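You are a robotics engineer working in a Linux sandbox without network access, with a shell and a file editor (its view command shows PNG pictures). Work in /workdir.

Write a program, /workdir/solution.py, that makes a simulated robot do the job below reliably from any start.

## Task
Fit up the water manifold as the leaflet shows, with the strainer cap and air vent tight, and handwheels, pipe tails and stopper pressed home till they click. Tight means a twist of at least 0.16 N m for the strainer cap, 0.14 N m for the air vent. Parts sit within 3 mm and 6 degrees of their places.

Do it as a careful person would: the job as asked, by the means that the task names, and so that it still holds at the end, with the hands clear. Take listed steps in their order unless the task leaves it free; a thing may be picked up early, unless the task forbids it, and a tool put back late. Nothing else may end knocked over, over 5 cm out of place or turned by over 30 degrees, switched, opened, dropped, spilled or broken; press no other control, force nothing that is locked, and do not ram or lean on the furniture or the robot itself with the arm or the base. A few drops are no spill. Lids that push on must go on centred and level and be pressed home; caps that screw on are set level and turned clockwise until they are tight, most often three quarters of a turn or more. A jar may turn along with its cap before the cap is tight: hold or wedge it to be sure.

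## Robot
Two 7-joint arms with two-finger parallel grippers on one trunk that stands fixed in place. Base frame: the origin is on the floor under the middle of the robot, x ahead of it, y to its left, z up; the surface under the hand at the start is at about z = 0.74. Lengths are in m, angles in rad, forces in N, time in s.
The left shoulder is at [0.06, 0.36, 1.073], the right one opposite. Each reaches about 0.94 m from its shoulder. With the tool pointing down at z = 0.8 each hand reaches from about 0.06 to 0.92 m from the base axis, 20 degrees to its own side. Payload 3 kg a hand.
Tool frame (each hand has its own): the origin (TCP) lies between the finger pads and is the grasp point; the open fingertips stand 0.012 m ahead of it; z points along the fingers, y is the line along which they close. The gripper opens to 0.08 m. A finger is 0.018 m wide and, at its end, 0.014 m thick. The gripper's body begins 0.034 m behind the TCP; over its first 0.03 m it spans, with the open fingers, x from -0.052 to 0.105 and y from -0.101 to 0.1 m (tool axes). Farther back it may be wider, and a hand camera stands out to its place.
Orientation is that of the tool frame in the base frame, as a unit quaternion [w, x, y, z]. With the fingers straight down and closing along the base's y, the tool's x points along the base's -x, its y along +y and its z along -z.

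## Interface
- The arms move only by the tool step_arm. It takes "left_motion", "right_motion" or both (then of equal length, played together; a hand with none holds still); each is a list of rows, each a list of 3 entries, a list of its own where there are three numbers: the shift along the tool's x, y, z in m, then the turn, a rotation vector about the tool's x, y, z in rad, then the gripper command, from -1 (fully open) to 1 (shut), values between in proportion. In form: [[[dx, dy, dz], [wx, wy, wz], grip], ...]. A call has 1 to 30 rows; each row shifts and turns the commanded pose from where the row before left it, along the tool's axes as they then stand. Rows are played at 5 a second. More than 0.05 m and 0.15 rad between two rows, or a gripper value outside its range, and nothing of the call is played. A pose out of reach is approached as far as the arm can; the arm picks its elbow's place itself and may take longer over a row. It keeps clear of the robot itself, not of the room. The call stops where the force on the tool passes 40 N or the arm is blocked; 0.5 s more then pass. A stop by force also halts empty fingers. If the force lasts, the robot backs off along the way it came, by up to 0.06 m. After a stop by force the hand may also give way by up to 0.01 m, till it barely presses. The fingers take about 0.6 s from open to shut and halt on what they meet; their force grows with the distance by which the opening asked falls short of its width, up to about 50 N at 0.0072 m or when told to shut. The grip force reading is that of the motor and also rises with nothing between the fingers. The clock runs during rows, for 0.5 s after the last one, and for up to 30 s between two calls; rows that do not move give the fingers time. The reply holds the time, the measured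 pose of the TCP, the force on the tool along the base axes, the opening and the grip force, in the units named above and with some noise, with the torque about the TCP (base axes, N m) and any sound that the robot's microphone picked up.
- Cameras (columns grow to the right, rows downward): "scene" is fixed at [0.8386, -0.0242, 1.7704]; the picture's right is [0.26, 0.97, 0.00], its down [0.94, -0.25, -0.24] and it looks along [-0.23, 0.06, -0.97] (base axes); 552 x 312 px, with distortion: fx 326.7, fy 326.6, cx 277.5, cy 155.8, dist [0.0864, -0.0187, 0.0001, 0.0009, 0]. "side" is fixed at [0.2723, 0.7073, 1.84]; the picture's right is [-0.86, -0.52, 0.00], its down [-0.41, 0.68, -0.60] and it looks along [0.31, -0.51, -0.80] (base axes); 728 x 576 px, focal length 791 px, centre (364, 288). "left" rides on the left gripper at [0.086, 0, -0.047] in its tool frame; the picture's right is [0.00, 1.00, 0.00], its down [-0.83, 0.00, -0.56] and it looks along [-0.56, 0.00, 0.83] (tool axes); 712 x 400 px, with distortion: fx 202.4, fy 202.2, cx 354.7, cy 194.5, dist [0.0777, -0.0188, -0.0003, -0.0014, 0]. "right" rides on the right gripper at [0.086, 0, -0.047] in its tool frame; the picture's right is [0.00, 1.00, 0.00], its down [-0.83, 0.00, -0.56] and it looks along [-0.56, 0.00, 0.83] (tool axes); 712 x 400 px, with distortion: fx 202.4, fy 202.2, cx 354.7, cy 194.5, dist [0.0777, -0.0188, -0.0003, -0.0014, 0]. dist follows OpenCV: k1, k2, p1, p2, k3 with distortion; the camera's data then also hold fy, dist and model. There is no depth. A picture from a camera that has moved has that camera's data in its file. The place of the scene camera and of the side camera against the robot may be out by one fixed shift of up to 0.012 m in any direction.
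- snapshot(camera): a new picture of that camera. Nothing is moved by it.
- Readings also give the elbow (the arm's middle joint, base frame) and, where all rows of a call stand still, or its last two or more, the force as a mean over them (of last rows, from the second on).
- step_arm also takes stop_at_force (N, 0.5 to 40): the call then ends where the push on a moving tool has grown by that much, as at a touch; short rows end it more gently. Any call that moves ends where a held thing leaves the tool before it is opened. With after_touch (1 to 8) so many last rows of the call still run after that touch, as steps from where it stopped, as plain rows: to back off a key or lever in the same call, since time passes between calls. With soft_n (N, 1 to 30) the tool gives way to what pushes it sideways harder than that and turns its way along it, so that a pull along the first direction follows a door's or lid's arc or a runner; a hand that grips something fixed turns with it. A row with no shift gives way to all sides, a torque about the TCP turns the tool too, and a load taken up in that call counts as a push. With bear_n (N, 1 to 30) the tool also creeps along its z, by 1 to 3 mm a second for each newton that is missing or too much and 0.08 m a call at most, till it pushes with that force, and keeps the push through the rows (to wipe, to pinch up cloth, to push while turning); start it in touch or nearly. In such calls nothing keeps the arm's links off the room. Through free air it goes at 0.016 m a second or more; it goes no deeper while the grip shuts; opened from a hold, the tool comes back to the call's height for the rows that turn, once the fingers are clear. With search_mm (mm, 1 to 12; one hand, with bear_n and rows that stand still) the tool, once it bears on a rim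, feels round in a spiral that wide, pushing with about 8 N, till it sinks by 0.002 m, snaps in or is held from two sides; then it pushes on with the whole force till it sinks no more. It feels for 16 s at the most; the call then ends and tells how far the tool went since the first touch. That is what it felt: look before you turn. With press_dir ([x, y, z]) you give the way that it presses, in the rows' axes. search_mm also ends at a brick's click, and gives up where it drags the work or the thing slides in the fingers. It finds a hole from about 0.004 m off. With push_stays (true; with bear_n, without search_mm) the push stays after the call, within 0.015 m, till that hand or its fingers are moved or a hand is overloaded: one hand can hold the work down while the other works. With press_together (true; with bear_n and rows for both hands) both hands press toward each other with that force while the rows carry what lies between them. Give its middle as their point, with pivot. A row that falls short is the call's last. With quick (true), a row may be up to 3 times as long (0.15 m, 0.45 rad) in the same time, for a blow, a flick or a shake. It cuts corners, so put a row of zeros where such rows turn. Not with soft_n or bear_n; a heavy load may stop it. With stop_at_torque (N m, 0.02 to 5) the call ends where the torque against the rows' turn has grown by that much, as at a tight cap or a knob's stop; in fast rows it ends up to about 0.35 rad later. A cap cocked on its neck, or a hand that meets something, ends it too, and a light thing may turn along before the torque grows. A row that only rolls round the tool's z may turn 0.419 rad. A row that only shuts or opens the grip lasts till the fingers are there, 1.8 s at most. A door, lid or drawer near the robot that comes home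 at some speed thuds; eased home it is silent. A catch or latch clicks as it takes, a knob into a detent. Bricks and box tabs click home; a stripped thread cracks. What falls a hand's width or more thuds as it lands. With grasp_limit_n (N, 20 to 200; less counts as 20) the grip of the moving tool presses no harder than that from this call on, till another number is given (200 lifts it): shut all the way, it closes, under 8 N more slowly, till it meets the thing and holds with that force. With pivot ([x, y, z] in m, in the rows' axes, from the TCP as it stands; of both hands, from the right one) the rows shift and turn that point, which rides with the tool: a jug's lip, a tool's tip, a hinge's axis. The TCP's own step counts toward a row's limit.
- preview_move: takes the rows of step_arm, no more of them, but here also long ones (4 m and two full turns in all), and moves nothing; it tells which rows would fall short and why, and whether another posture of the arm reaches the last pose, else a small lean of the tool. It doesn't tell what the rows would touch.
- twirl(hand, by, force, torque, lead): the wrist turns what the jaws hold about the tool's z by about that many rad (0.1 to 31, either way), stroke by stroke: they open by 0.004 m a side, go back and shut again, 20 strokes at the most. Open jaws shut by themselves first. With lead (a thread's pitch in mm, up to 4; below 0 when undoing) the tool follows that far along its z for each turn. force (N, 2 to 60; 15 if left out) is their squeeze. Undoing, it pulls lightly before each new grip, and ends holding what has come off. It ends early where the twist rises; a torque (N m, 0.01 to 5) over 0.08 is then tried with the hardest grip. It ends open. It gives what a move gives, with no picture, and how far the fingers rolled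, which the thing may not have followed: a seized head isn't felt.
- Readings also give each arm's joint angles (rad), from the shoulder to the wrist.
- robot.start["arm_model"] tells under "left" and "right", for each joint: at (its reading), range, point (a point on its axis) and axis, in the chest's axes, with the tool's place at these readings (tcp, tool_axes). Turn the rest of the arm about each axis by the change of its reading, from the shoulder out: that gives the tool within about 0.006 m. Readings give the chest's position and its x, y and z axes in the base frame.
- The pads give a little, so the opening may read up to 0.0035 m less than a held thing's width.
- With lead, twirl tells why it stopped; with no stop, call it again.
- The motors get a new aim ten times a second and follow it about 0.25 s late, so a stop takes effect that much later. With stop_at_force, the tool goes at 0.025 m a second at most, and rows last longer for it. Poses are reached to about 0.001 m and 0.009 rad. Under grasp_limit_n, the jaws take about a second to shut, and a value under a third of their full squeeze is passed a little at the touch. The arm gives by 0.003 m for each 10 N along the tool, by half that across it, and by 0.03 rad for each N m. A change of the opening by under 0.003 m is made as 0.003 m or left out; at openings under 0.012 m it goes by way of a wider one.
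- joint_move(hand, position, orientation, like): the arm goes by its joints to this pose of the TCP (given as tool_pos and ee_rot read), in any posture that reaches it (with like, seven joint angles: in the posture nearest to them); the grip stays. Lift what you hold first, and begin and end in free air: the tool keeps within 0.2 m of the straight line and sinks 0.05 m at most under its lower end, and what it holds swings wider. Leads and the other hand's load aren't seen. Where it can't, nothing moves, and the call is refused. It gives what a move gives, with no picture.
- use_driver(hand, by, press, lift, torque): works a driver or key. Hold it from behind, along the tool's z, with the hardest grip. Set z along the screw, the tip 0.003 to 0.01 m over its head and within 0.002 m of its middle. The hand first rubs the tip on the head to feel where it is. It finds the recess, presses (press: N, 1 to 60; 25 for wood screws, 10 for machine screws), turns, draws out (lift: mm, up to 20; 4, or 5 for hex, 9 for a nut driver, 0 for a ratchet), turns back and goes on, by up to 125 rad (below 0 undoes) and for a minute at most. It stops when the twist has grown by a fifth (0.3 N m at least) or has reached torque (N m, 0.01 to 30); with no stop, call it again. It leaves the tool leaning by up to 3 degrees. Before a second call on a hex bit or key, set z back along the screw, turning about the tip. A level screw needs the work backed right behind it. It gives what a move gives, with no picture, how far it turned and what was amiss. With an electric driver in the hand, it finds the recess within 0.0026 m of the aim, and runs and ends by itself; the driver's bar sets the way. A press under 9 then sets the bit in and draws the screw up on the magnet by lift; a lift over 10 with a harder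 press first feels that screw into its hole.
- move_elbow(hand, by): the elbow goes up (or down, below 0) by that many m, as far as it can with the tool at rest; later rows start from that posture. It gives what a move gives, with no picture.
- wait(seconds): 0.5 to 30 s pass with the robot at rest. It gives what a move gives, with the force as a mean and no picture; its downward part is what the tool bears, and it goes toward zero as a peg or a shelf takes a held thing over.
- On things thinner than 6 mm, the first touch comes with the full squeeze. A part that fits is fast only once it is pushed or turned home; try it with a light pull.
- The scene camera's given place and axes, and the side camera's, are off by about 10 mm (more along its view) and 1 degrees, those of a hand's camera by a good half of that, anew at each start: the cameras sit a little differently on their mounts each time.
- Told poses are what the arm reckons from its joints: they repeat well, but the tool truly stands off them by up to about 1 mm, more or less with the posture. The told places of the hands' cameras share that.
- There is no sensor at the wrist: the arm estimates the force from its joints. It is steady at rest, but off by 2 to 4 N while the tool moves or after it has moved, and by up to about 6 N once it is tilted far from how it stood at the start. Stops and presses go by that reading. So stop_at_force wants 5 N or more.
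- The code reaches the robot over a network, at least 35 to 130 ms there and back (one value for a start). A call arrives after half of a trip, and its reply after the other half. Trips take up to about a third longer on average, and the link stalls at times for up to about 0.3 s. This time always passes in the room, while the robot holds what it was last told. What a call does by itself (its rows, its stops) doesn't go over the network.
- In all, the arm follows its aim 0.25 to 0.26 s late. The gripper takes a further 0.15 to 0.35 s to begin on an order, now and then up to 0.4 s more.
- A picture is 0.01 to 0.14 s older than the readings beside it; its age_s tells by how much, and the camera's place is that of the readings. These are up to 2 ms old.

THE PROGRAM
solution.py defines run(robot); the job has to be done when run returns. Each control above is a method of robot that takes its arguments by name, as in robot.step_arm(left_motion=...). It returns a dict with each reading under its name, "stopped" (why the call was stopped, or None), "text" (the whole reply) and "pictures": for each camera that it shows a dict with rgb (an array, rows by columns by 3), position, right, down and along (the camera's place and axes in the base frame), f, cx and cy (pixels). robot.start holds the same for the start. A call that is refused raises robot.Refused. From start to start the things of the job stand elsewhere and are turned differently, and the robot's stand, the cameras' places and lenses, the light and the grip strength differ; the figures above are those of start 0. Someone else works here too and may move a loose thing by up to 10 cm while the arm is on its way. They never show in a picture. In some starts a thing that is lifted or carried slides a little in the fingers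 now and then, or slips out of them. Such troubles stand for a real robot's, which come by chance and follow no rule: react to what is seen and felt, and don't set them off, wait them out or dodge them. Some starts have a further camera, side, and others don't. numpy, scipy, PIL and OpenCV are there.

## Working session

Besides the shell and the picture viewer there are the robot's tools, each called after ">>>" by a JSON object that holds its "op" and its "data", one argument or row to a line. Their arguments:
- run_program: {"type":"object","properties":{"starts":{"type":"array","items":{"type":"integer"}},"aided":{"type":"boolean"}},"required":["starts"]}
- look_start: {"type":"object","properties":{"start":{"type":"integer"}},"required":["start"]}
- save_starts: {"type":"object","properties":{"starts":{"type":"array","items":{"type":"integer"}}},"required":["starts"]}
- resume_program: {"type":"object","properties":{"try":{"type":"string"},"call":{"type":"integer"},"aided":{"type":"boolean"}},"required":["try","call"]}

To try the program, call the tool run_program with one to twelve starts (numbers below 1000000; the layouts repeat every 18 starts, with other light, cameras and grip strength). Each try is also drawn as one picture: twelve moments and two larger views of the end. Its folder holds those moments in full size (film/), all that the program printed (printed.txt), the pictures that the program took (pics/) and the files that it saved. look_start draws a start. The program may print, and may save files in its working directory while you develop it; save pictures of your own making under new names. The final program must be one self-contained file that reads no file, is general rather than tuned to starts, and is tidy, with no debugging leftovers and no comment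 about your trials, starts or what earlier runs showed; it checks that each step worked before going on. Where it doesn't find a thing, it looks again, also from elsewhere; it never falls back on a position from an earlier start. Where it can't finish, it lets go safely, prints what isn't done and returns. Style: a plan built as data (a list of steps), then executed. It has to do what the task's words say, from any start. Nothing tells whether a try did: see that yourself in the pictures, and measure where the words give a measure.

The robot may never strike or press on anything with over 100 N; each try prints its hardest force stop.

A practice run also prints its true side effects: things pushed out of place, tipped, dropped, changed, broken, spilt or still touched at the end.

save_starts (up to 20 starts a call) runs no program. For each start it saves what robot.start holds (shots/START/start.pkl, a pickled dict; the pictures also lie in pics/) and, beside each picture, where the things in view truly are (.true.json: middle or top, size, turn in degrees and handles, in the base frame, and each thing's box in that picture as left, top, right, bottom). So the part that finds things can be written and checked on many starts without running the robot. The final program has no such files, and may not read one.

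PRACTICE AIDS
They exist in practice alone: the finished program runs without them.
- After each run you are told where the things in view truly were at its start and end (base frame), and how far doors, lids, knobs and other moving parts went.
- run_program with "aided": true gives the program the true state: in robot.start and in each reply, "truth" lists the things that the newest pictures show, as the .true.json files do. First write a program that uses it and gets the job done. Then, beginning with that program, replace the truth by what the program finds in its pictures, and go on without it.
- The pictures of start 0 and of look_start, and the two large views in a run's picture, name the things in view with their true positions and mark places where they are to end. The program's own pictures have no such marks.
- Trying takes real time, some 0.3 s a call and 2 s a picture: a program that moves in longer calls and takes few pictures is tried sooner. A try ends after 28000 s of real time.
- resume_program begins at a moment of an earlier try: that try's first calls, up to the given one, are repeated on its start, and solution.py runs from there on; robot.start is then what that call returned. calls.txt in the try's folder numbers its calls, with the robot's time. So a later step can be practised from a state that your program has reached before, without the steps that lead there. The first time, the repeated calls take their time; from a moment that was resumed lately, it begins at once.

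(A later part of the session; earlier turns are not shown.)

```bash
cd /workdir && cat src/b_view.py src/c_shapes.py
```

```text
# ---------------------------------------------------------------- pictures

# Each colour is a few clusters: share, then middle and spread of
# (log red/green, log blue/green, log green) once the table's wood looks like WOOD.
WOOD = np.array([210.0, 180.0, 160.0], np.float32)
COLOURS = {
    "wood": [(0.45, 0.18, -0.16, 5.18, 0.025, 0.035, 0.13), (0.5, 0.14, -0.10, 5.24, 0.02, 0.03, 0.12),
             (0.1, 0.18, -0.17, 4.75, 0.04, 0.05, 0.25)],
    "board": [(0.1, -0.19, -0.10, 4.55, 0.04, 0.035, 0.25), (0.9, -0.17, -0.08, 4.99, 0.035, 0.035, 0.17)],
    "white": [(0.2, 0.04, 0.0, 5.05, 0.035, 0.05, 0.13), (0.8, 0.04, 0.03, 5.38, 0.025, 0.035, 0.15)],
    "grey": [(0.1, -0.17, -0.11, 4.09, 0.05, 0.04, 0.18), (0.45, -0.11, -0.07, 4.37, 0.05, 0.035, 0.17)],
    "black": [(0.3, -0.12, -0.06, 3.5, 0.07, 0.07, 0.26), (0.15, 0.01, 0.0, 3.7, 0.06, 0.05, 0.3),
              (0.6, 0.04, 0.04, 4.35, 0.04, 0.04, 0.27)],
    "brass": [(0.2, 0.0, -0.61, 4.37, 0.06, 0.10, 0.2), (0.08, 0.34, -0.79, 4.41, 0.05, 0.13, 0.21),
              (0.2, 0.27, -0.57, 4.74, 0.04, 0.07, 0.2), (0.38, 0.22, -0.48, 5.08, 0.04, 0.05, 0.21),
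              (0.14, 0.09, -0.29, 5.46, 0.04, 0.12, 0.12)],
    "bore": [(0.3, 0.45, -0.8, 3.4, 0.12, 0.3, 0.3)],
    "blue": [(0.6, -0.48, 0.56, 4.29, 0.12, 0.08, 0.35), (0.4, -0.26, 0.44, 4.4, 0.09, 0.08, 0.4)],
    "green": [(0.5, -0.76, -0.60, 4.5, 0.11, 0.07, 0.35), (0.5, -0.57, -0.46, 4.85, 0.10, 0.07, 0.3)],
    "yellow": [(0.6, 0.29, -1.39, 4.8, 0.05, 0.18, 0.28), (0.3, 0.26, -1.04, 4.96, 0.04, 0.12, 0.3),
               (0.15, 0.17, -0.75, 5.35, 0.05, 0.14, 0.16)],
    "red": [(0.6, 0.71, -0.54, 4.31, 0.12, 0.17, 0.46), (0.3, 0.8, -0.05, 3.9, 0.2, 0.1, 0.35)],
}
# Blurred edges and highlights of the first colour pass for the second, which then counts this much.
KIN = {("yellow", "brass"): 0.75, ("yellow", "bore"): 0.7, ("brass", "yellow"): 0.3, ("black", "grey"): 0.55, ("grey", "black"): 0.5}
SHADE = {name: index for index, name in enumerate(COLOURS)}


class Camera:
    """What is learnt about a hand camera: how it sits on the hand and how it tints."""

    def __init__(self):
        self.told_place = np.array([0.086, 0.0, -0.047])
        self.told_axes = frame(np.array([-0.562, 0, 0.827]), np.array([0, 1.0, 0]))
        self.mount = np.zeros(6)
        self.tint = np.ones(3, np.float32)
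        self.exposure = 1.0


class View:
    """One picture of a hand camera, with the pose and opening of that hand."""

    def __init__(self, picture, camera, opening):
        self.camera, self.opening = camera, opening
        self.rgb = np.asarray(picture["rgb"])
        self.focal = np.array([picture["f"], picture.get("fy", picture["f"])])
        self.centre = np.array([picture["cx"], picture["cy"]])
        self.dist = picture.get("dist", [0.0] * 5)
        self.told_place = np.array(picture["position"], float)
        u, _, vt = np.linalg.svd(np.array([picture["right"], picture["down"], picture["along"]]).T)
        self.told_axes = u @ vt
        self.remount()

    def remount(self):
        self.place = self.told_place + self.told_axes @ self.camera.mount[:3]
        self.axes = self.told_axes @ turn(self.camera.mount[3:])
        self.tool_axes = self.told_axes @ self.camera.told_axes.T
        self.tool_place = self.told_place - self.tool_axes @ self.camera.told_place

    def _bend(self, x, y):
        k1, k2, p1, p2 = self.dist[:4]
        r2 = np.minimum(x * x + y * y, 4.2)
        return 1 + k1 * r2 + k2 * r2 * r2, 2 * p1 * x * y + p2 * (r2 + 2 * x * x), p1 * (r2 + 2 * y * y) + 2 * p2 * x * y

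    def project(self, points):
        local = (points - self.place) @ self.axes
        depth = np.maximum(local[..., 2], 1e-3)
        x, y = np.clip(local[..., 0] / depth, -5, 5), np.clip(local[..., 1] / depth, -5, 5)
        scale, dx, dy = self._bend(x, y)
        return np.stack([x * scale + dx, y * scale + dy], -1) * self.focal + self.centre

    def rays(self, pixels):
        """Directions in the camera's axes."""
        bent = (pixels - self.centre) / self.focal
        x, y = bent[..., 0], bent[..., 1]
        for _ in range(12):
            scale, dx, dy = self._bend(x, y)
            x, y = (bent[..., 0] - dx) / scale, (bent[..., 1] - dy) / scale
        return np.stack([x, y, np.ones_like(x)], -1)

    def table_colours(self):
        """The colours seen in the direction of the table."""
        spots = grid(np.arange(0.45, 0.85, 0.005), np.arange(-0.5, 0.5, 0.005), [TABLE])
        pixels = self.project(spots.reshape(-1, 3))
        return self.rgb[self.cells(pixels[self.free[self.cells(pixels)] > 0])].astype(np.float32)

    @cached_property
    def free(self):
        """1 where the picture shows the room and not the hand itself."""
        mask = np.zeros(self.rgb.shape[:2], np.uint8)
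        mask[2:-2, 2:-2] = 1
        hidden = finger_boxes(self.opening) + [((-0.02, y, -0.05), (0.022, y + 0.03, -0.032)) for y in np.arange(-0.12, 0.1, 0.03)]
        for low, high in hidden:
            corners = grid(*zip(np.subtract(low, 0.7 * MM), np.add(high, 0.7 * MM))).reshape(-1, 3)
            pixels = self.project(self.tool_place + corners @ self.tool_axes.T)
            cv2.fillConvexPoly(mask, cv2.convexHull(np.round(pixels).astype(np.int32)), 0)
        return mask

    @cached_property
    def shades(self):
        """For each pixel, how likely each colour is, from 0 to 255."""
        seen = self.table_colours()
        wood = seen[wood_like(seen / self.camera.tint)]
        if len(wood) > 600:
            self.camera.exposure = float(np.median(wood[:, 1]) / WOOD[1])
        smooth = cv2.GaussianBlur(self.rgb, (0, 0), 0.6).astype(np.float32)
        red, green, blue = cv2.split(np.log(smooth / (self.camera.tint * self.camera.exposure) + 8))
        warmth, coolness = red - green, blue - green
        burnt = smooth[..., 0] > 250
        likely = np.zeros((len(COLOURS),) + green.shape, np.float32)
        for name, clusters in COLOURS.items():
            for share, *numbers in clusters:
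                traits = np.where(burnt, np.maximum(warmth, numbers[0]), warmth), coolness, green
                apart = 1 + sum(((t - m) / s) ** 2 for t, m, s in zip(traits, numbers[:3], numbers[3:])) / 6
                likely[SHADE[name]] += share / math.prod(numbers[3:]) / (np.square(np.square(apart)) * np.sqrt(apart))
        likely *= 255 / (likely.sum(0) + 1e-3)
        shades = likely.copy()
        for (name, kin), share in KIN.items():
            shades[SHADE[name]] += share * likely[SHADE[kin]]
        return shades.astype(np.uint8)

    def cells(self, pixels):
        """Row and column indices of these pixels; those outside fall on the picture's masked border."""
        whole = (pixels + 0.5).astype(np.int32)
        return np.clip(whole[..., 1], 0, self.rgb.shape[0] - 1), np.clip(whole[..., 0], 0, self.rgb.shape[1] - 1)


def finger_boxes(opening):
    """The fingers as boxes (lowest and highest corner) in the tool's axes."""
    boxes = []
    for inner, outer, back, front in ((0, 0.0145, -0.008, 0.0125), (0.002, 0.021, -0.020, -0.008), (0.002, 0.027, -0.036, -0.020)):
        for side in (1, -1):
            low, high = sorted(side * (opening / 2 + y) for y in (inner, outer))
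            boxes.append(((-0.010, low, back), (0.010, high, front)))
    return boxes


def sample(image, pixels):
    """The image at these (column, row) places, zero outside it."""
    flat = pixels.reshape(-1, 2).astype(np.float32)
    rows = np.resize(flat, (len(flat) // 1000 + 1, 1000, 2))
    values = cv2.remap(image, rows, None, cv2.INTER_LINEAR)
    return values.reshape((-1,) + image.shape[2:])[:len(flat)].reshape(pixels.shape[:-1] + image.shape[2:])


def wood_like(rgb):
    red, green, blue = np.moveaxis(rgb.astype(np.float32), -1, 0)
    return (red > 1.07 * green) & (red < 1.3 * green) & (blue > 0.75 * green) & (blue < 0.98 * green) & (green > 95)


def grain_map(view, table):
    """The table's grain as seen from above, and where the view shows it well."""
    pixels = view.project(table)
    column, row = pixels[..., 0], pixels[..., 1]
    offset = table - view.place
    distance = np.linalg.norm(offset, axis=-1)
    good = (abs(column - 356) < 336) & (row > 3) & (row < 340) & ((row < 245) | (abs(column - 356) < 50))
    good &= (offset @ view.axes[:, 2] > 0.5 * distance) & (-offset[..., 2] > 0.55 * distance)
    rgb = sample(view.rgb, pixels)
    good &= cv2.blur((wood_like(rgb / view.camera.tint) | (rgb[..., 0] > 250)).astype(np.float32), (15, 15)) > 0.6
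    grey = np.log(rgb.mean(-1, dtype=np.float32) + 10)
    grain = cv2.GaussianBlur(grey, (0, 0), 1) - cv2.GaussianBlur(grey, (0, 0), 5)
    return grain, cv2.erode(good.astype(np.uint8), np.ones((31, 31), np.uint8))


def grain_matches(views, reach):
    """Pairs of rays from two views to the same spot of the table."""
    table = grid(np.arange(0.28, 1.0, MM), np.arange(-0.66, 0.66, MM), [TABLE])[:, :, 0]
    maps = [grain_map(view, table) for view in views]
    half, edge, found = 12, 12 + reach, []
    for i, (grain, good) in enumerate(maps):
        corners = cv2.goodFeaturesToTrack(grain, 80, 0.02, 20, mask=good, blockSize=9)
        for c, r in [] if corners is None else corners.reshape(-1, 2).astype(int):
            if min(r, c) < edge or r >= grain.shape[0] - edge or c >= grain.shape[1] - edge:
                continue
            patch = grain[r - half:r + half + 1, c - half:c + half + 1]
            for j, (other, other_good) in enumerate(maps):
                if j == i or not other_good[r, c]:
                    continue
                fit = cv2.matchTemplate(other[r - edge:r + edge + 1, c - edge:c + edge + 1], patch, cv2.TM_CCOEFF_NORMED)
                _, best, _, (b, a) = cv2.minMaxLoc(fit)
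                if best > 0.78 and min(a, b) > 0 and max(a, b) < 2 * reach:
                    shift = [a + peak_offset(*fit[a - 1:a + 2, b]) - reach, b + peak_offset(*fit[a, b - 1:b + 2]) - reach, 0]
                    found.append((i, j, views[i].project(table[r, c]), views[j].project(table[r, c] + np.array(shift) * MM)))
    if len(found) < 40:
        raise Trouble("too little of the table's grain was seen to set up the cameras")
    first, second, here, there = (np.array(column) for column in zip(*found))
    for k, view in enumerate(views):
        here[first == k] = view.rays(here[first == k])[:, :2]
        there[second == k] = view.rays(there[second == k])[:, :2]
    return (first, np.c_[here, np.ones(len(here))]), (second, np.c_[there, np.ones(len(there))])


def peak_offset(before, at, after):
    return 0.5 * (before - after) / np.minimum(before - 2 * at + after, -1e-9)


def calibrate(views, cameras):
    """Finds how the cameras sit on their mounts: the table's grain must coincide in all views."""
    def on_table(index, rays):
        places = np.array([view.place for view in views])[index]
        rays = np.einsum("nij,nj->ni", np.array([view.axes for view in views])[index], rays)
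        return places[:, :2] + rays[:, :2] * ((TABLE - places[:, 2]) / rays[:, 2])[:, None]

    def residuals(mounts, pairs):
        for camera, mount in zip(cameras, mounts.reshape(-1, 6)):
            camera.mount = mount
        for view in views:
            view.remount()
        return np.r_[softened((on_table(*pairs[0]) - on_table(*pairs[1])).ravel() / (0.4 * MM)), mounts / 0.01]

    mounts = np.zeros(6 * len(cameras))
    for reach in (28, 6, 4):
        pairs = grain_matches(views, reach)
        mounts = least_squares(residuals, mounts, args=(pairs,), x_scale=1e-3, max_nfev=30).x
        residuals(mounts, pairs)
    return pairs, np.median(abs(on_table(*pairs[0]) - on_table(*pairs[1])))


def balance(views, cameras):
    """Finds each camera's colour cast from the wood of the table, the commonest warm colour in view."""
    for camera in cameras:
        seen = np.vstack([view.table_colours() for view in views if view.camera is camera])
        seen = seen[(seen.max(1) < 250) & (seen[:, 1] > 90)]
        warmth = seen[:, 0] / (seen[:, 2] + 1)
        wood = (warmth > np.quantile(warmth, 0.5)) & (warmth < np.quantile(warmth, 0.85))
        for _ in range(3):
            camera.tint = np.median(seen[wood] / seen[wood, 1:2], 0) / (WOOD / WOOD[1])
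            wood = wood_like(seen / camera.tint)


# ---------------------------------------------------------------- shapes, and fitting them to pictures

@dataclass
class Probes:
    """Points on edges, the way out across each edge, and the colour that lies inside."""
    points: np.ndarray
    normals: np.ndarray
    shades: np.ndarray

    def __add__(self, other):
        return Probes(np.vstack([self.points, other.points]), np.vstack([self.normals, other.normals]),
                      np.r_[self.shades, other.shades].astype(int))

    def __getitem__(self, keep):
        return Probes(self.points[keep], self.normals[keep], self.shades[keep])

    def moved(self, place, axes):
        return Probes(place + self.points @ axes.T, self.normals @ axes.T, self.shades)


NO_PROBES = Probes(np.zeros((0, 3)), np.zeros((0, 3)), np.zeros(0, int))


def edge_probes(points, tangents, outward, colour, eye):
    normals = unit(np.cross(tangents, points - eye))
    normals *= np.sign(np.sum(normals * outward, -1, keepdims=True))
    return Probes(points, normals, np.full(len(points), SHADE[colour]))


def circle(radius, spacing):
    """Directions from the middle to evenly spaced points of a level circle."""
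    angles = np.linspace(0, 2 * math.pi, max(10, int(2 * math.pi * radius / spacing)), endpoint=False) + 0.1
    return np.column_stack([np.cos(angles), np.sin(angles), np.zeros(len(angles))])


def ring_probes(middle, radius, colour, eye, outward=1):
    radial = circle(radius, 2.5 * MM)
    return edge_probes(middle + radius * radial, np.cross(UP, radial), outward * radial, colour, eye)


def outline_probes(corners, colour, eye, spacing=6 * MM):
    """Probes along the sides of a flat convex polygon."""
    probes = NO_PROBES
    for start, end in zip(corners, np.roll(corners, -1, 0)):
        length = np.linalg.norm(end - start)
        points = start + np.arange(spacing, length - spacing / 2, spacing)[:, None] * unit(end - start)
        probes += edge_probes(points, unit(end - start), (start + end) / 2 - corners.mean(0), colour, eye)
    return probes


class Turned:
    """A solid of revolution about z with its foot at the origin, given in mm.

    bands: (low, its radius, high, its radius, colour); "own" stands for the part's own colour.
    marks: rings on the end faces, as (height, radius, colour inside).
    lying: the angles at which its axis rises when it lies on its side.
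    grip, give: the heights at which it is held to be fitted, and to be handed to the other hand.
    """

    def __init__(self, bands, marks=(), lying=(0,), grip=0, give=0):
        self.grip, self.give = grip * MM, give * MM
        self.bands = np.array([band[:4] for band in bands]) * MM
        self.colours = [band[4] for band in bands]
        self.marks = [(height * MM, radius * MM, colour) for height, radius, colour in marks]
        self.length = self.bands[-1, 2]
        self.radius = self.bands[:, [1, 3]].max()
        self.lying = [math.radians(rise) for rise in lying]
        self.skin = np.vstack([height * UP + radius * circle(radius, 4 * MM)
                               for low, r0, high, r1 in self.bands
                               for height, radius in np.linspace((low, r0), (high, r1), 2 + int((high - low) / (5 * MM)))])

    def radii(self, heights):
        return np.interp(heights, self.bands[:, [0, 2]].ravel(), self.bands[:, [1, 3]].ravel())

    def lowest(self, rise):
        """How far the solid reaches under its foot's middle when its axis rises by this sine."""
        heights, radii = self.bands[:, [0, 2]], self.bands[:, [1, 3]]
        return np.max(radii * math.sqrt(max(0.0, 1 - rise * rise)) - heights * rise)

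    def blocks(self, eye, points):
        """Whether the line from the eye through each point meets the solid."""
        low, r0, high, r1 = self.bands.T
        way = points - eye
        down = np.where(abs(way[:, 2:]) < 1e-9, 1e-9, way[:, 2:])
        enter, leave = np.sort([(low - eye[2]) / down, (high - eye[2]) / down], axis=0)
        slope = (r1 - r0) / (high - low)
        start, growth = r0 + slope * (eye[2] - low), slope * down
        a = np.sum(way[:, :2] ** 2, 1, keepdims=True) - growth ** 2
        b = (way[:, :2] @ eye[:2])[:, None] - start * growth
        c = eye[:2] @ eye[:2] - start ** 2
        nearest = np.clip(-b / np.maximum(a, 1e-12), enter, leave)
        return np.any([(a * t + 2 * b) * t + c < 0 for t in (enter, leave, nearest)], axis=(0, 2))

    def silhouette(self, eye, own):
        facing, far = unit(eye * [1, 1, 0] + [1e-9, 0, 0]), math.hypot(*eye[:2]) + 1e-9
        rows = []
        for (low, r0, high, r1), colour in zip(self.bands, self.colours):
            shade = SHADE[own if colour == "own" else colour]
            for height, radius in ((low, r0), (high, r1)):
                radial = circle(radius, 3 * MM)
                rows.append((height * UP + radius * radial, np.cross(UP, radial), shade))
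            slope = (r1 - r0) / (high - low)
            cosine = (r0 + slope * (eye[2] - low)) / far
            heights = np.arange(low + 1.5 * MM, high - MM, 3 * MM)[:, None]
            for side in (1, -1) if abs(cosine) < 1 else ():
                radial = cosine * facing + side * math.sqrt(1 - cosine ** 2) * np.cross(UP, facing)
                points = heights * UP + (r0 + slope * (heights - low)) * radial
                rows.append((points, np.tile(UP + slope * radial, (len(points), 1)), shade))
        points, tangents = (np.vstack([row[k] for row in rows]) for k in (0, 1))
        shades = np.concatenate([np.full(len(row[0]), row[2]) for row in rows])
        normals = unit(np.cross(tangents, points - eye))
        both = Probes(points, normals, shades) + Probes(points, -normals, shades)
        return both[~self.blocks(eye, both.points + 0.1 * MM * both.normals)]

    def markings(self, eye):
        probes = NO_PROBES
        for height, radius, colour in self.marks:
            if unit(eye - height * UP)[2] * (1 if height > 0 else -1) > 0.3:
                probes += ring_probes(height * UP, radius, colour, eye)
        return probes


def pixel_size(view, probes):
    """Where the probes lie in the picture, and how far a metre along their normals goes there."""
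    pixels = view.project(probes.points)
    return pixels, (view.project(probes.points + 1e-4 * probes.normals) - pixels) / 1e-4


def agreement(view, probes, shifts):
    """For each shift of the probes: the sum of (their colour inside minus outside), and how many were in view."""
    if len(probes.points) == 0:
        return np.zeros((2, len(shifts)))
    pixels, across = pixel_size(view, probes)
    step = unit(across) * np.maximum(2.0, 1.6 * MM * np.linalg.norm(across, axis=1, keepdims=True))
    middle = probes.points.mean(0)
    pixels = pixels + (view.project(middle + shifts) - view.project(middle))[:, None]
    inner, outer = view.cells(pixels - step), view.cells(pixels + step)
    seen = view.free[inner] & view.free[outer]
    contrast = view.shades[(probes.shades,) + inner].astype(np.float32) - view.shades[(probes.shades,) + outer]
    return np.array([(contrast * seen).sum(1) / 255, seen.sum(1)])


def find_edges(view, probes, reach):
    """For each probe: how far along its normal the edge lies (m), the pixels to a metre, and a weight."""
    pixels, across = pixel_size(view, probes)
    scale = np.linalg.norm(across, axis=1)
    steps = np.arange(-reach - 2.5, reach + 2.6, 0.5)
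    line = pixels[:, None] + steps[:, None] * unit(across)[:, None]
    along = unit(across)[:, None, ::-1] * [1, -1]
    colours = sum(sample(view.rgb, line + k * along).astype(np.float32) for k in (-1, 0, 1)) / 3
    cells = view.cells(line)
    shade = view.shades[(probes.shades[:, None],) + cells] / 255
    change = np.linalg.norm(colours[:, 6:-4] + colours[:, 7:-3] - colours[:, 4:-6] - colours[:, 3:-7], axis=-1) / 2
    drop = np.clip(shade[:, :-10] + shade[:, 2:-8] - shade[:, 10:] - shade[:, 8:-2], 0, 2) / 2
    drop *= view.free[cells][:, :-10] & view.free[cells][:, 10:]
    peaks = (change[:, 1:-1] >= change[:, :-2]) & (change[:, 1:-1] > change[:, 2:])
    merit = (np.sqrt(change) * drop * np.exp(-0.5 * (steps[5:-5] / reach) ** 2))[:, 1:-1] * peaks
    best, each = merit.argmax(1) + 1, np.arange(len(merit))
    offset = steps[5 + best] + 0.5 * np.clip(peak_offset(*(change[each, best + k] for k in (-1, 0, 1))), -1, 1)
    weight = (merit[each, best - 1] > 0) * drop[each, best] * np.minimum(1, change[each, best] / 25)
    return offset / np.maximum(scale, 1), scale, weight * (drop[each, best] > 0.3)


def refine(views, probes_from, place, axes, spread, reaches=(6, 3, 2), pivot=np.zeros(3)):
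    """Moves a thing till its edges lie on the edges in the pictures.

    probes_from(eye) gives the probes in the thing's own axes. The columns of spread are the shifts
    and turns (about the pivot) that are open to it, each as large as it is expected to be.
    """
    middle, amounts, moved = place + axes @ pivot, np.zeros(spread.shape[1]), (place, axes)
    for reach in reaches:
        rows, gaps, weights = [], [], []
        for view in views:
            probes = probes_from((view.place - moved[0]) @ moved[1]).moved(*moved)
            probes = probes[view.free[view.cells(view.project(probes.points))] > 0]
            if len(probes.points):
                offset, scale, weight = find_edges(view, probes, reach)
                lever = probes.points - moved[0] - moved[1] @ pivot
                rows.append(np.c_[probes.normals, np.cross(lever, probes.normals)] @ spread * scale[:, None])
                gaps.append(offset * scale + rows[-1] @ amounts)
                weights.append(weight * min(1.0, 25 / max(weight.sum(), 1)) / 0.4 ** 2)
        if rows:
            rows, gaps, weights = np.vstack(rows), np.concatenate(gaps), np.concatenate(weights)
            for width in reach * np.array([1, 0.7, 0.5, 0.35, 0.3, 0.3]):
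                trust = weights / (1 + ((gaps - rows @ amounts) / width) ** 2)
                amounts = np.linalg.solve((rows.T * trust) @ rows + np.eye(len(amounts)), (rows.T * trust) @ gaps)
            new_axes = turn(spread[3:] @ amounts) @ axes
            moved = middle + spread[:3] @ amounts - new_axes @ pivot, new_axes
    return moved


def freedom(shifts, turns, axes=np.eye(3)):
    """A spread for refine: expected shifts (mm) along these axes and turns (degrees) about them."""
    spread = np.zeros((6, 6))
    spread[:3, :3], spread[3:, 3:] = axes * np.array(shifts) * MM, axes * np.radians(turns)
    return spread
```

```bash
cd /workdir && cat src/d_things.py src/e_scene.py
```

```text
# ---------------------------------------------------------------- the things of the job

WHEEL = Turned([(0, 10.6, 12.5, 10.6, "own"), (12.5, 14.5, 13.5, 16, "own"), (13.5, 16, 23.5, 16, "own"), (23.5, 16, 27, 13, "own")],
               marks=[(27, 7, "white")], lying=(22,), grip=23, give=2.5)
TAIL = Turned([(0, 7.5, 100, 7.5, "own")], grip=80, give=45)
STOPPER = Turned([(0, 7.5, 23, 7.5, "own"), (23, 11, 41, 11, "own")], lying=(8.6, 0), grip=36, give=9)
STRAINER = Turned([(0, 10, 43, 10, "grey"), (43, 10.5, 56, 10.5, "white")], grip=56, give=20)
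CAP = Turned([(0, 19, 27.5, 19, "own"), (27.5, 19, 31, 9, "own")], marks=[(0, 14.3, "bore")], grip=20, give=3)
VENT = Turned([(0, 9.5, 12, 9.5, "own"), (12, 12, 14.5, 14, "own"), (14.5, 14, 45, 14, "own"), (45, 14, 48, 11, "own"),
               (48, 4.8, 56, 4.8, "red")], grip=39, give=21)
CUP = Turned([(0, 14, 16, 14, "board")])
BOARD_TOP = TABLE + 8 * MM
BOARD_SIDE = 0.24
CUPS = np.array([(0, -70, 8), (0, -5, 8), (0, 60, 8), (-80, 60, 8)]) * MM

# The manifold, in its own axes: x from the pot to the vent, y from the outlets to the bar, z from the table.
PLATE = np.array([(155, 85, 8), (-155, 85, 8), (-155, -85, 8), (155, -85, 8)]) * MM
POT = np.array([-120, 35, 64]) * MM
STUD = np.array([124, 35, 63]) * MM
SPINDLES = [np.array([x, 35, 72.5]) * MM for x in (-68, -20, 28, 76)]
OUTLETS = [np.array([x, -35, 64.5]) * MM for x in (-68, -20, 28, 76)]


def rod(start, end, radius):
    """Points on the skin of a round bar; all in mm."""
    start, way = np.array(start) * MM, np.subtract(end, start) * MM
    solid = Turned([(0, radius, np.linalg.norm(way) / MM, radius, "brass")])
    return start + solid.skin @ frame(way, np.array([0.6, 0.7, 0.1])).T


def manifold_skin():
    rods = [((-157, 35, 32), (-130, 35, 32), 11), ((-130, 35, 32), (140, 35, 32), 15), ((-120, 35, 15), (-120, 35, 55), 17),
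            ((-120, 35, 55), (-120, 35, 64), 14), ((124, 35, 45), (124, 35, 53), 11), ((124, 35, 53), (124, 35, 63), 4.7),
            ((-100, 5, 10), (-100, 65, 10), 7), ((100, 5, 10), (100, 65, 10), 7)]
    for x in (-68, -20, 28, 76):
        rods += [((x, 35, 45), (x, 35, 53.5), 11.5), ((x, 35, 53.5), (x, 35, 60.5), 7.7), ((x, 35, 60.5), (x, 35, 72.5), 3.9),
                 ((x, -35, 32), (x, 25, 32), 10), ((x, -35, 21), (x, -35, 64.5), 12.5)]
    return np.vstack([rod(*each) for each in rods])


MANIFOLD_SKIN = manifold_skin()
LEAFLET = np.array([(-96.5, 210, 1), (-96.5, -210, 1), (96.5, -210, 265), (96.5, 210, 265)]) * MM


def manifold_probes(eye):
    probes = outline_probes(PLATE, "white", eye)
    for outlet in OUTLETS:
        if unit(eye - outlet)[2] > 0.4:
            probes += ring_probes(outlet, 11.5 * MM, "white", eye) + ring_probes(outlet, 7.8 * MM, "white", eye, outward=-1)
    return probes


@dataclass
class Pose:
    place: np.ndarray
    axes: np.ndarray

    def __matmul__(self, other):
        if isinstance(other, Pose):
            return Pose(self.place + self.axes @ other.place, self.axes @ other.axes)
        return self.place + other @ self.axes.T

    def inverse(self):
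        return Pose(-self.place @ self.axes, self.axes.T)

    def shifted(self, by):
        return Pose(self.place + by, self.axes)

    @property
    def axis(self):
        return self.axes[:, 2]


def standing(place):
    return Pose(np.array(place, float), np.eye(3))


def along(place, axis):
    return Pose(np.array(place, float), frame(axis, np.array([0.53, 0.67, 0.52]) if abs(axis[2]) > 0.9 else UP))


@dataclass(eq=False)
class Part:
    """A loose part. Its pose has the origin in the middle of its foot and z along its axis."""
    name: str
    shape: Turned
    colour: str
    pose: Pose = None
    fitted: bool = False

    def probes(self, eye):
        return self.shape.silhouette(eye, self.colour) + self.shape.markings(eye)

    def middle(self, pose=None):
        return (pose or self.pose) @ (UP * self.shape.length / 2)


def likeness(part, pose, views, shifts=np.zeros((1, 3))):
    """How well the part, at this pose and each shift of it, explains the pictures: about 1 if it is there."""
    outline, marks = np.zeros((2, 2, len(shifts)))
    for view in views:
        eye = pose.inverse() @ view.place
        weight = (0.2 / max(np.linalg.norm(eye), 0.15)) ** 2
        outline += weight * agreement(view, part.shape.silhouette(eye, part.colour).moved(pose.place, pose.axes), shifts)
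        marks += weight * agreement(view, part.shape.markings(eye).moved(pose.place, pose.axes), shifts)
    return outline[0] / (outline[1] + 4) + 0.2 * (2 * marks[0] - marks[1]) / (marks[1] + 4)


def best_views(views, point, count):
    """The nearest views that show this point."""
    showing = [view for view in views if view.free[view.cells(view.project(point))]]
    return sorted(showing, key=lambda view: np.linalg.norm(view.place - point))[:count]


def evidence(views, points):
    """How likely each colour is at these points, as a mean over the views that show them."""
    total, count = np.zeros((len(COLOURS),) + points.shape[:-1], np.float32), np.full(points.shape[:-1], 0.02, np.float32)
    for view in views:
        cells = view.cells(view.project(points))
        weight = view.free[cells] * (0.25 / np.maximum(np.linalg.norm(points - view.place, axis=-1), 0.25)) ** 3
        total += view.shades[(slice(None),) + cells] * (weight / 255)
        count += weight
    return dict(zip(COLOURS, total / count))


CELL = 4 * MM
FLOOR_PLAN = grid(np.arange(0.3, 1.1, CELL), np.arange(-0.9, 0.8, CELL), [0.0])[:, :, 0]


def plan_cells(points):
    return np.round((np.asarray(points)[..., 1::-1] - FLOOR_PLAN[0, 0, 1::-1]) / CELL).astype(np.int32)


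def peaks(score, count, apart):
    """The best places of a score over the floor plan, no two nearer than so many cells."""
    score, found = score.copy(), []
    for _ in range(count):
        _, best, _, (column, row) = cv2.minMaxLoc(score)
        found.append((best, FLOOR_PLAN[row, column]))
        cv2.circle(score, (column, row), apart, -9, -1)
    return found


def stencil(points, weights, angle):
    """A filter over the floor plan with these weights at these points, turned by the angle."""
    reach = int(np.linalg.norm(points[:, :2], axis=1).max() / CELL) + 1
    cells = np.round(points @ turn(UP * angle).T / CELL).astype(int) + reach
    kernel = np.zeros((2 * reach + 1,) * 2, np.float32)
    np.add.at(kernel, (cells[:, 0], cells[:, 1]), weights)
    return kernel


def search_plan(layers, angles):
    """The level pose at which most evidence lies under the weights; layers are (evidence, points, weights)."""
    best = (-9, None)
    for angle in angles:
        score = sum(cv2.filter2D(seen, -1, stencil(points, weights, angle), borderType=cv2.BORDER_CONSTANT) for seen, points, weights in layers)
        (top, place), = peaks(score, 1, 1)
        best = max(best, (top, Pose(place + TABLE * UP, turn(UP * angle))), key=lambda each: each[0])
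    return best


def slab(half_x, half_y, rim):
    """Points over a rectangle and a rim round it, weighted so that the rim counts against."""
    points = grid(np.arange(-half_x - rim, half_x + rim, 3 * MM), np.arange(-half_y - rim, half_y + rim, 3 * MM), [0.0]).reshape(-1, 3)
    inside = (abs(points[:, 0]) < half_x) & (abs(points[:, 1]) < half_y)
    return points, np.where(inside, 1 / inside.sum(), -0.7 / (~inside).sum())


def fit_score(views, probes_from, pose):
    total = sum(agreement(view, probes_from(pose.inverse() @ view.place).moved(pose.place, pose.axes), np.zeros((1, 3)))[:, 0] for view in views)
    return total[0] / (total[1] + 10)


def find_manifold(views):
    metal = MANIFOLD_SKIN[abs(MANIFOLD_SKIN[:, 2] - 44 * MM) < 4 * MM]
    gaps = grid(np.array([-92, -44, 4, 52, 100]) * MM, np.arange(-40, 10, 5) * MM, [0.0]).reshape(-1, 3)
    gaps = np.vstack([gaps, grid(np.arange(-100, 140, 5) * MM, [68 * MM], [0.0]).reshape(-1, 3)])
    weights = np.r_[np.full(len(metal), 1 / len(metal)), np.full(len(gaps), -0.7 / len(gaps))]
    high, low = evidence(views, FLOOR_PLAN + (TABLE + 0.04) * UP), evidence(views, FLOOR_PLAN + BOARD_TOP * UP)
    layers = [(high["brass"] + high["bore"], np.vstack([metal, gaps]), weights),
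              (low["white"] + low["brass"] + low["black"], *slab(0.155, 0.085, 0.012))]
    _, pose = search_plan(layers, np.radians(np.arange(0, 360, 3)))
    return Pose(*refine(best_views(views, pose.place, 8), manifold_probes, pose.place, pose.axes,
                        freedom((10, 10, 0.5), (0, 0, 5)), reaches=(8, 5, 3, 2)))


def find_boards(views):
    green = evidence(views, FLOOR_PLAN + BOARD_TOP * UP)["board"]
    corners = np.array([(1, 1, 0), (-1, 1, 0), (-1, -1, 0), (1, -1, 0)]) * BOARD_SIDE / 2 + (BOARD_TOP - TABLE - 2 * MM) * UP
    boards = []
    for _ in range(2):
        score, pose = search_plan([(green, *slab(BOARD_SIDE / 2, BOARD_SIDE / 2, 0.012))], np.radians(np.arange(-45, 45, 3)))
        if score > 0.35:
            boards.append(Pose(*refine(best_views(views, pose.place, 6), lambda eye: outline_probes(corners, "board", eye),
                                       pose.place, pose.axes, freedom((10, 10, 0), (0, 0, 5)))))
            cv2.fillConvexPoly(green, plan_cells(pose @ corners), 0)
    return boards


def find_leaflet(views):
    """The leaflet leans back from a foot that faces the robot, with bare table before it and beside it."""
    seen = evidence(views, FLOOR_PLAN + TABLE * UP)
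    points = grid(np.arange(-0.1125, -0.07, 3 * MM), np.arange(-0.24, 0.24, 3 * MM), [0.0]).reshape(-1, 3)
    inside = (points[:, 0] > LEAFLET[0, 0]) & (abs(points[:, 1]) < LEAFLET[0, 1])
    layers = [(seen["white"] * (FLOOR_PLAN[..., 0] > 0.6), points, inside / inside.sum()), (seen["wood"], points, ~inside / np.sum(~inside))]
    _, pose = search_plan(layers, np.radians(np.arange(-20, 21, 2)))
    return Pose(*refine(views, lambda eye: outline_probes(LEAFLET, "white", eye), pose.place, pose.axes, freedom((10, 10, 0), (0, 0, 3))))


# ---------------------------------------------------------------- what is known about the table

FOUND = 0.5


def within(pose, half_x, half_y, points):
    local = pose.inverse() @ points
    return (abs(local[..., 0]) < half_x) & (abs(local[..., 1]) < half_y)


class Scene:
    def __init__(self, parts):
        self.parts = parts
        self.manifold = self.leaflet = None
        self.boards = []
        self.table = np.zeros(FLOOR_PLAN.shape[:2], np.uint8)
        self.cups = self.clutter = np.zeros((0, 3))

    def read(self, views):
        """Finds the table, the large things on it and all loose parts."""
        self.move_manifold(find_manifold(views))
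        self.boards, self.leaflet = find_boards(views), find_leaflet(views)
        seen = evidence(views, FLOOR_PLAN + TABLE * UP)
        bare = cv2.morphologyEx(np.uint8(seen["wood"] + seen["board"] > 0.7), cv2.MORPH_OPEN, np.ones((5, 5), np.uint8))
        _, labels = cv2.connectedComponents(cv2.dilate(bare, np.ones((3, 3), np.uint8)))
        largest = bare & (labels == np.bincount(labels[bare > 0]).argmax())
        cv2.fillConvexPoly(self.table, cv2.convexHull(cv2.findNonZero(largest)), 1)
        cloth = FLOOR_PLAN[::2, ::2][cv2.erode(np.uint8(seen["red"] > 0.5), np.ones((7, 7), np.uint8))[::2, ::2] > 0]
        self.clutter = np.zeros((0, 3))
        if len(cloth):
            heap = grid(*(np.arange(cloth[:, k].min() - 0.03, cloth[:, k].max() + 0.03, 0.008) for k in (0, 1)),
                        TABLE + np.arange(0.004, 0.16, 0.012))
            solid = np.logical_and.accumulate(evidence(views, heap)["red"] > 0.5, axis=2)
            self.clutter = heap[solid & ~np.roll(solid, -1, 2)]
        self.find(self.loose(), views)
        self.place_cups()

    def move_manifold(self, seen):
        """Takes the manifold's new place, level on the table, and moves what is fitted to it along."""
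        new = Pose(seen.place * [1, 1, 0] + TABLE * UP, frame(UP, seen.axes[:, 0]))
        for part in self.parts:
            if part.fitted:
                part.pose = new @ self.manifold.inverse() @ part.pose
        self.manifold = new

    def place_cups(self):
        """The cups are on the board that the tails stand on; their feet tell which way round it lies."""
        feet = [part.pose.place for part in self.loose() if part.shape is TAIL and part.pose and part.pose.axis[2] > 0.9]
        known = np.array(feet + list(self.cups))
        ways = [board @ Pose(np.zeros(3), turn(UP * k * math.pi / 2)) @ CUPS for board in self.boards for k in range(4)]
        if len(known) and ways:
            self.cups = max(ways, key=lambda cups: np.exp(-np.linalg.norm(known[:, None] - cups, axis=2).min(1) / 0.02).sum())

    def obstacles(self, without=None):
        """Points on everything that stands up from the table."""
        sheet = grid(np.linspace(0, 1, 24), np.linspace(0, 1, 30)).reshape(-1, 2) @ (LEAFLET[[3, 1]] - LEAFLET[0]) + LEAFLET[0]
        clouds = [self.manifold @ MANIFOLD_SKIN, self.leaflet @ sheet, self.clutter] + [cup + CUP.skin for cup in self.cups]
        return np.vstack(clouds + [part.pose @ part.shape.skin for part in self.parts if part.pose and part is not without])

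    def free_spots(self, without):
        """Spots of flat table or board, well inside the table, and how much room there is round each."""
        blocked = cv2.erode(self.table, np.ones((13, 13), np.uint8))
        columns, rows = np.clip(plan_cells(self.obstacles(without)), 0, np.array(blocked.shape[::-1]) - 1).T
        blocked[rows, columns] = 0
        blocked[within(self.manifold, *PLATE[0, :2] - 0.02, FLOOR_PLAN)] = 0
        room = cv2.distanceTransform(blocked, cv2.DIST_L2, 5) * CELL
        raised = np.uint8(self.ground(FLOOR_PLAN) > TABLE)
        flat = cv2.morphologyEx(raised, cv2.MORPH_GRADIENT, np.ones((15, 15), np.uint8)) == 0
        good = (flat & (room > 0.03))[::3, ::3]
        spots = FLOOR_PLAN[::3, ::3][good]
        return spots + self.ground(spots)[:, None] * UP, room[::3, ::3][good]

    def loose(self):
        return [part for part in self.parts if not part.fitted]

    def ground(self, points):
        """The height of whatever flat thing lies under these points."""
        raised = within(self.manifold, *PLATE[0, :2], points)
        for board in self.boards:
            raised |= within(board, BOARD_SIDE / 2, BOARD_SIDE / 2, points)
        return np.where(raised, BOARD_TOP, TABLE)

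    def rest_poses(self, shape, spot):
        """The ways in which a shape can rest with its middle over this spot."""
        axes = [UP] if shape is TAIL else [UP, -UP]
        for rise in shape.lying:
            axes += [level(angle) * math.cos(rise) + UP * math.sin(rise) for angle in np.arange(8 if shape is TAIL else 16) * math.pi / 8]
        return [along((spot - axis * shape.length / 2) * [1, 1, 0] + UP * (self.ground(spot) + shape.lowest(axis[2])), axis) for axis in axes]

    def settle(self, part, pose, views, reaches=(5, 3, 2)):
        """The pose near this one that fits the pictures best."""
        if abs(pose.axis[2]) < 0.97:
            pivot = UP * part.shape.length / 2
            return Pose(*refine(views, part.probes, pose.place, pose.axes, freedom((5, 5, 3), (6, 6, 15)), reaches, pivot))
        pivot = UP * part.shape.length * (pose.axis[2] < 0)
        lean = 2 if part.shape is TAIL else 0
        for steps in (reaches[:-1], reaches[-2:]):
            pose = pose.shifted(UP * (self.ground(pose @ pivot) - (pose @ pivot)[2]))
            pose = Pose(*refine(views, part.probes, pose.place, pose.axes, freedom((5, 5, 0.2), (lean, lean, 0)), steps, pivot))
        return pose

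    def candidates(self, part, views, layers, area):
        shifts = grid(np.arange(-9, 10, 3) * MM, np.arange(-9, 10, 3) * MM, [0.0]).reshape(-1, 3)
        if part.shape is STRAINER:
            scores = [layers[2]["white"] * layers[1]["grey"], layers[0]["grey"]]
        else:
            scores = [layers[0][part.colour], layers[2 if part.shape is TAIL else 1][part.colour]]
        seeds = []
        for score in scores:
            for strength, spot in peaks(cv2.GaussianBlur(score * area, (0, 0), 1.3), 4, 6):
                if strength > 0.2 and all(np.linalg.norm(spot - seed) > 9 * MM for seed in seeds):
                    seeds.append(spot)
        rough = []
        for spot in seeds:
            near = best_views(views, spot + (TABLE + 0.02) * UP, 5)
            for pose in self.rest_poses(part.shape, spot):
                score = likeness(part, pose, near[:4], shifts)
                rough.append((score.max(), pose.shifted(shifts[score.argmax()]), near))
        for _, pose, near in sorted(rough, key=lambda each: -each[0])[:8]:
            pose = self.settle(part, pose, near)
            yield likeness(part, pose, near)[0], part, pose

    def find(self, parts, views, area=True):
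        """Looks for these parts anywhere on the table; the best likenesses take their places first."""
        layers = [evidence(views, FLOOR_PLAN + (TABLE + height) * UP) for height in (0.014, 0.026, 0.058)]
        taken = self.table * 0
        for cell in plan_cells(self.manifold @ MANIFOLD_SKIN):
            cv2.circle(taken, tuple(int(k) for k in cell), 1, 1, -1)
        area = area & (self.table > taken) & ~within(self.leaflet, -LEAFLET[0, 0], LEAFLET[0, 1], FLOOR_PLAN)
        options = [option for part in parts for option in self.candidates(part, views, layers, area)]
        for part in parts:
            part.pose = None
        for score, part, pose in sorted(options, key=lambda each: -each[0]):
            if score > FOUND and part.pose is None and all(
                    other.pose is None or np.linalg.norm(other.middle() - part.middle(pose)) > 14 * MM for other in self.parts):
                part.pose = pose
        return options


def make_parts():
    parts = [Part("strainer", STRAINER, "grey"), Part("strainer cap", CAP, "brass"), Part("air vent", VENT, "brass"),
             Part("stopper", STOPPER, "black")]
    parts += [Part(f"{colour} handwheel", WHEEL, colour) for colour in ("blue", "green", "yellow", "black")]
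    return parts + [Part(f"{colour} pipe tail", TAIL, colour) for colour in ("blue", "green", "yellow")]
```

>>> {"op": "run_program", "data": {
  "starts": [3],
  "aided": true
}}

```text
start 3: the program ran to its end; ended at 864 s after 373 calls; force stops 0; side effects: none; picture: runs/010_start3/film.png
truly, at the start (base frame, m): water manifold middle [0.6, -0.013, 0.776], turned 161.0 degrees; strainer middle [0.693, 0.343, 0.776], turned -69.0 degrees; strainer cap middle [0.7, 0.28, 0.763], turned -14.0 degrees; air vent middle [0.753, 0.319, 0.762], turned 8.0 degrees; handwheel middle [0.597, 0.396, 0.761], turned -61.0 degrees; pipe tail middle [0.619, -0.407, 0.798], turned -102.0 degrees; handwheel middle [0.652, 0.359, 0.761], turned -89.0 degrees; pipe tail middle [0.568, -0.263, 0.798], turned -102.0 degrees; handwheel middle [0.867, 0.313, 0.753], turned -62.0 degrees; pipe tail middle [0.646, -0.28, 0.798], turned -102.0 degrees; handwheel middle [0.597, 0.285, 0.761], turned -34.0 degrees; blanking stopper middle [0.632, -0.32, 0.759], turned -17.0 degrees; pipe board middle [0.634, -0.339, 0.752], turned -102.0 degrees; valve parts board middle [0.663, 0.3, 0.744], turned -89.0 degrees; leaflet middle [0.92, -0.034, 0.873], turned -91.0 degrees
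truly, at the end (base frame, m): water manifold middle [0.601, -0.013, 0.776], turned 161.0 degrees; strainer middle [0.514, -0.171, 0.768], turned 172.0 degrees; strainer cap middle [0.7, 0.28, 0.763], turned -14.0 degrees; air vent middle [0.752, 0.321, 0.762], turned 98.0 degrees; handwheel middle [0.597, 0.396, 0.761], turned -61.0 degrees; pipe tail middle [0.619, -0.407, 0.798], turned -102.0 degrees; handwheel middle [0.652, 0.359, 0.761], turned -89.0 degrees; pipe tail middle [0.568, -0.263, 0.798], turned -102.0 degrees; handwheel middle [0.867, 0.313, 0.753], turned -62.0 degrees; pipe tail middle [0.646, -0.28, 0.798], turned -102.0 degrees; handwheel middle [0.597, 0.285, 0.761], turned -34.0 degrees; blanking stopper middle [0.632, -0.32, 0.759], turned -17.0 degrees; orange work t-shirt middle [0.612, -0.619, 0.784], its own corners (two of the hem, then the upper outer ends) [[0.62, -0.712, 0.743], [0.594, -0.608, 0.742], [0.741, -0.699, 0.752], [0.553, -0.687, 0.741]], the middle of its top edge [0.644, -0.508, 0.745], 12% lying open; pipe board middle [0.634, -0.339, 0.752], turned -102.0 degrees; valve parts board middle [0.663, 0.3, 0.744], turned -89.0 degrees
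truly, parts that move: tile snapper lever turns from 0 (shut) to 55 (open) degrees: -0 at the start, -0 to -0 on the way, -0 at the end
Fitting the strainer: the hand has no room to fit the strainer.
Fitting the strainer: the strainer is nowhere to be seen.
Fitting the strainer: the strainer is nowhere to be seen.
Not done: strainer, strainer cap, air vent, blue handwheel, green handwheel, yellow handwheel, black handwheel, stopper, blue pipe tail, green pipe tail, yellow
```

```bash
cd /workdir && ls runs/010_start3 | head -30; cut -c1-330 runs/010_start3/log.txt | head -80
```

```text
calls.txt
film
film.png
log.txt
pics
printed.txt
solution.py
w000.pkl
w001.pkl
w002.pkl
w003.pkl
w004.pkl
w005.pkl
w006.pkl
w007.pkl
w008.pkl
w009.pkl
w010.pkl
w011.pkl
w012.pkl
w013.pkl
w014.pkl
w015.pkl
w016.pkl
w017.pkl
w018.pkl
w019.pkl
w020.pkl
w021.pkl
w022.pkl
[34|52] survey 
[34|52] survey -> manifold [600.86 -13.15 740.  ] z[0. 0. 1.] strainer [694.0, 343.0, 777.0]; strainer cap [700.0, 281.0, 764.0]; air vent [754.0, 319.0, 762.0]; stopper [632.0, -320.0, 759.0]; blue handwheel [598.0, 396.0, 762.0]; green handwheel [653.0, 359.0, 762.0]; yellow handwheel [868.0, 314.0, 754.0]; black handwheel [59
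[34|52] fit ==================== strainer
[43|88]  confirm -> w16 True [694.51 343.51 748.5 ] z[0. 0. 1.] | vs truth [1.51 0.51 0.5 ] tilt 0
[43|88]  take left strainer [694.5 343.5 804.5] yaw -70 tilt 0.0 cost 2.0 w 21/37
[46|94]     . step_arm left {'stop_at_force': 9} [694.  342.9 804. ] F [2.1, -0.7, 1.1] o 0.0376 []
[49|97]   measure_hold -> w17 0.64 hold [-0.51 -0.69 55.92] z[ 0.04  0.01 -1.  ] | vs truth [ 0.6  -0.22  0.35] tilt 1
[51|102]  measure_hold -> w18 0.32 hold [-0.05 -0.29 53.24] z[-0.01  0.01 -1.  ] | vs truth [-0.03  0.59  3.26] tilt 2
[51|102]  measure_manifold -> w18 0.62 [601.17 -12.6  739.73] yaw 160.88 off [0.42 0.03 0.39]
[54|107]    . step_arm left {'stop_at_force': 6} [703.  -85.2 820.2] F [-0.1, -0.5, 1.2] o 0.0198 ['stopped in row 15 (left hand) FORCE']
[54|107]  depth -> 36.2 lateral [-0.33 -0.23] [703.4 -85.2 820.6] yaw 169 tilt 0.7
[54|107]  depth -> 36.2 lateral [-0.33 -0.23] [703.4 -85.2 820.6] yaw 169 tilt 0.7
[54|107]  depth -> 36.2 lateral [-0.33 -0.23] [703.4 -85.2 820.6] yaw 169 tilt 0.7
Fitting the strainer: the hand has no room to fit the strainer.
[56|110] put_down left [0. 0. 1.] for left
[58|113]  measure_hold -> w19 0.19 hold [-0.25 -2.59 53.25] z[-0.01  0.01 -1.  ] | vs truth [0.47 2.62 3.  ] tilt 2
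[60|116]    . step_arm left {'stop_at_force': 5} [ 515.4 -170.4  796.5] F [1.3, 0.1, 1.9] o 0.0198 ['stopped in row 4 (left hand) FORCE']
[62|118] survey 
[123|249] survey -> manifold [600.93 -12.99 740.  ] z[0. 0. 1.] strainer None; strainer cap [700.0, 281.0, 763.0]; air vent [753.0, 321.0, 761.0]; stopper [632.0, -320.0, 758.0]; blue handwheel [598.0, 397.0, 762.0]; green handwheel [653.0, 360.0, 762.0]; yellow handwheel [868.0, 313.0, 754.0]; black handwheel [597.0, 285.0, 761
[123|249] fit ==================== strainer
[123|249]  survey 
[185|398]  survey -> manifold [600.87 -12.97 740.  ] z[0. 0. 1.] strainer None; strainer cap [700.0, 281.0, 763.0]; air vent [753.0, 322.0, 761.0]; stopper [632.0, -320.0, 759.0]; blue handwheel [598.0, 397.0, 762.0]; green handwheel [653.0, 360.0, 762.0]; yellow handwheel [868.0, 314.0, 754.0]; black handwheel [597.0, 286.0, 76
Fitting the strainer: the strainer is nowhere to be seen.
[185|398] survey 
[247|549] survey -> manifold [600.85 -12.94 740.  ] z[0. 0. 1.] strainer None; strainer cap [701.0, 281.0, 764.0]; air vent [753.0, 322.0, 762.0]; stopper [632.0, -320.0, 759.0]; blue handwheel [598.0, 397.0, 762.0]; green handwheel [653.0, 360.0, 762.0]; yellow handwheel [868.0, 314.0, 754.0]; black handwheel [597.0, 286.0, 761
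[247|549] fit ==================== strainer
[247|549]  survey 
[309|701]  survey -> manifold [601.03 -12.94 740.  ] z[0. 0. 1.] strainer None; strainer cap [701.0, 281.0, 763.0]; air vent [753.0, 322.0, 761.0]; stopper [632.0, -320.0, 758.0]; blue handwheel [598.0, 397.0, 762.0]; green handwheel [653.0, 360.0, 762.0]; yellow handwheel [868.0, 314.0, 754.0]; black handwheel [597.0, 286.0, 76
Fitting the strainer: the strainer is nowhere to be seen.
[309|701] survey 
[371|847] survey -> manifold [600.87 -13.07 740.  ] z[0. 0. 1.] strainer None; strainer cap [700.0, 281.0, 763.0]; air vent [753.0, 322.0, 761.0]; stopper [632.0, -320.0, 758.0]; blue handwheel [598.0, 397.0, 762.0]; green handwheel [653.0, 360.0, 762.0]; yellow handwheel [868.0, 314.0, 754.0]; black handwheel [597.0, 285.0, 762
Not done: strainer, strainer cap, air vent, blue handwheel, green handwheel, yellow handwheel, black handwheel, stopper, blue pipe tail, green pipe tail, yellow pipe tail.
```

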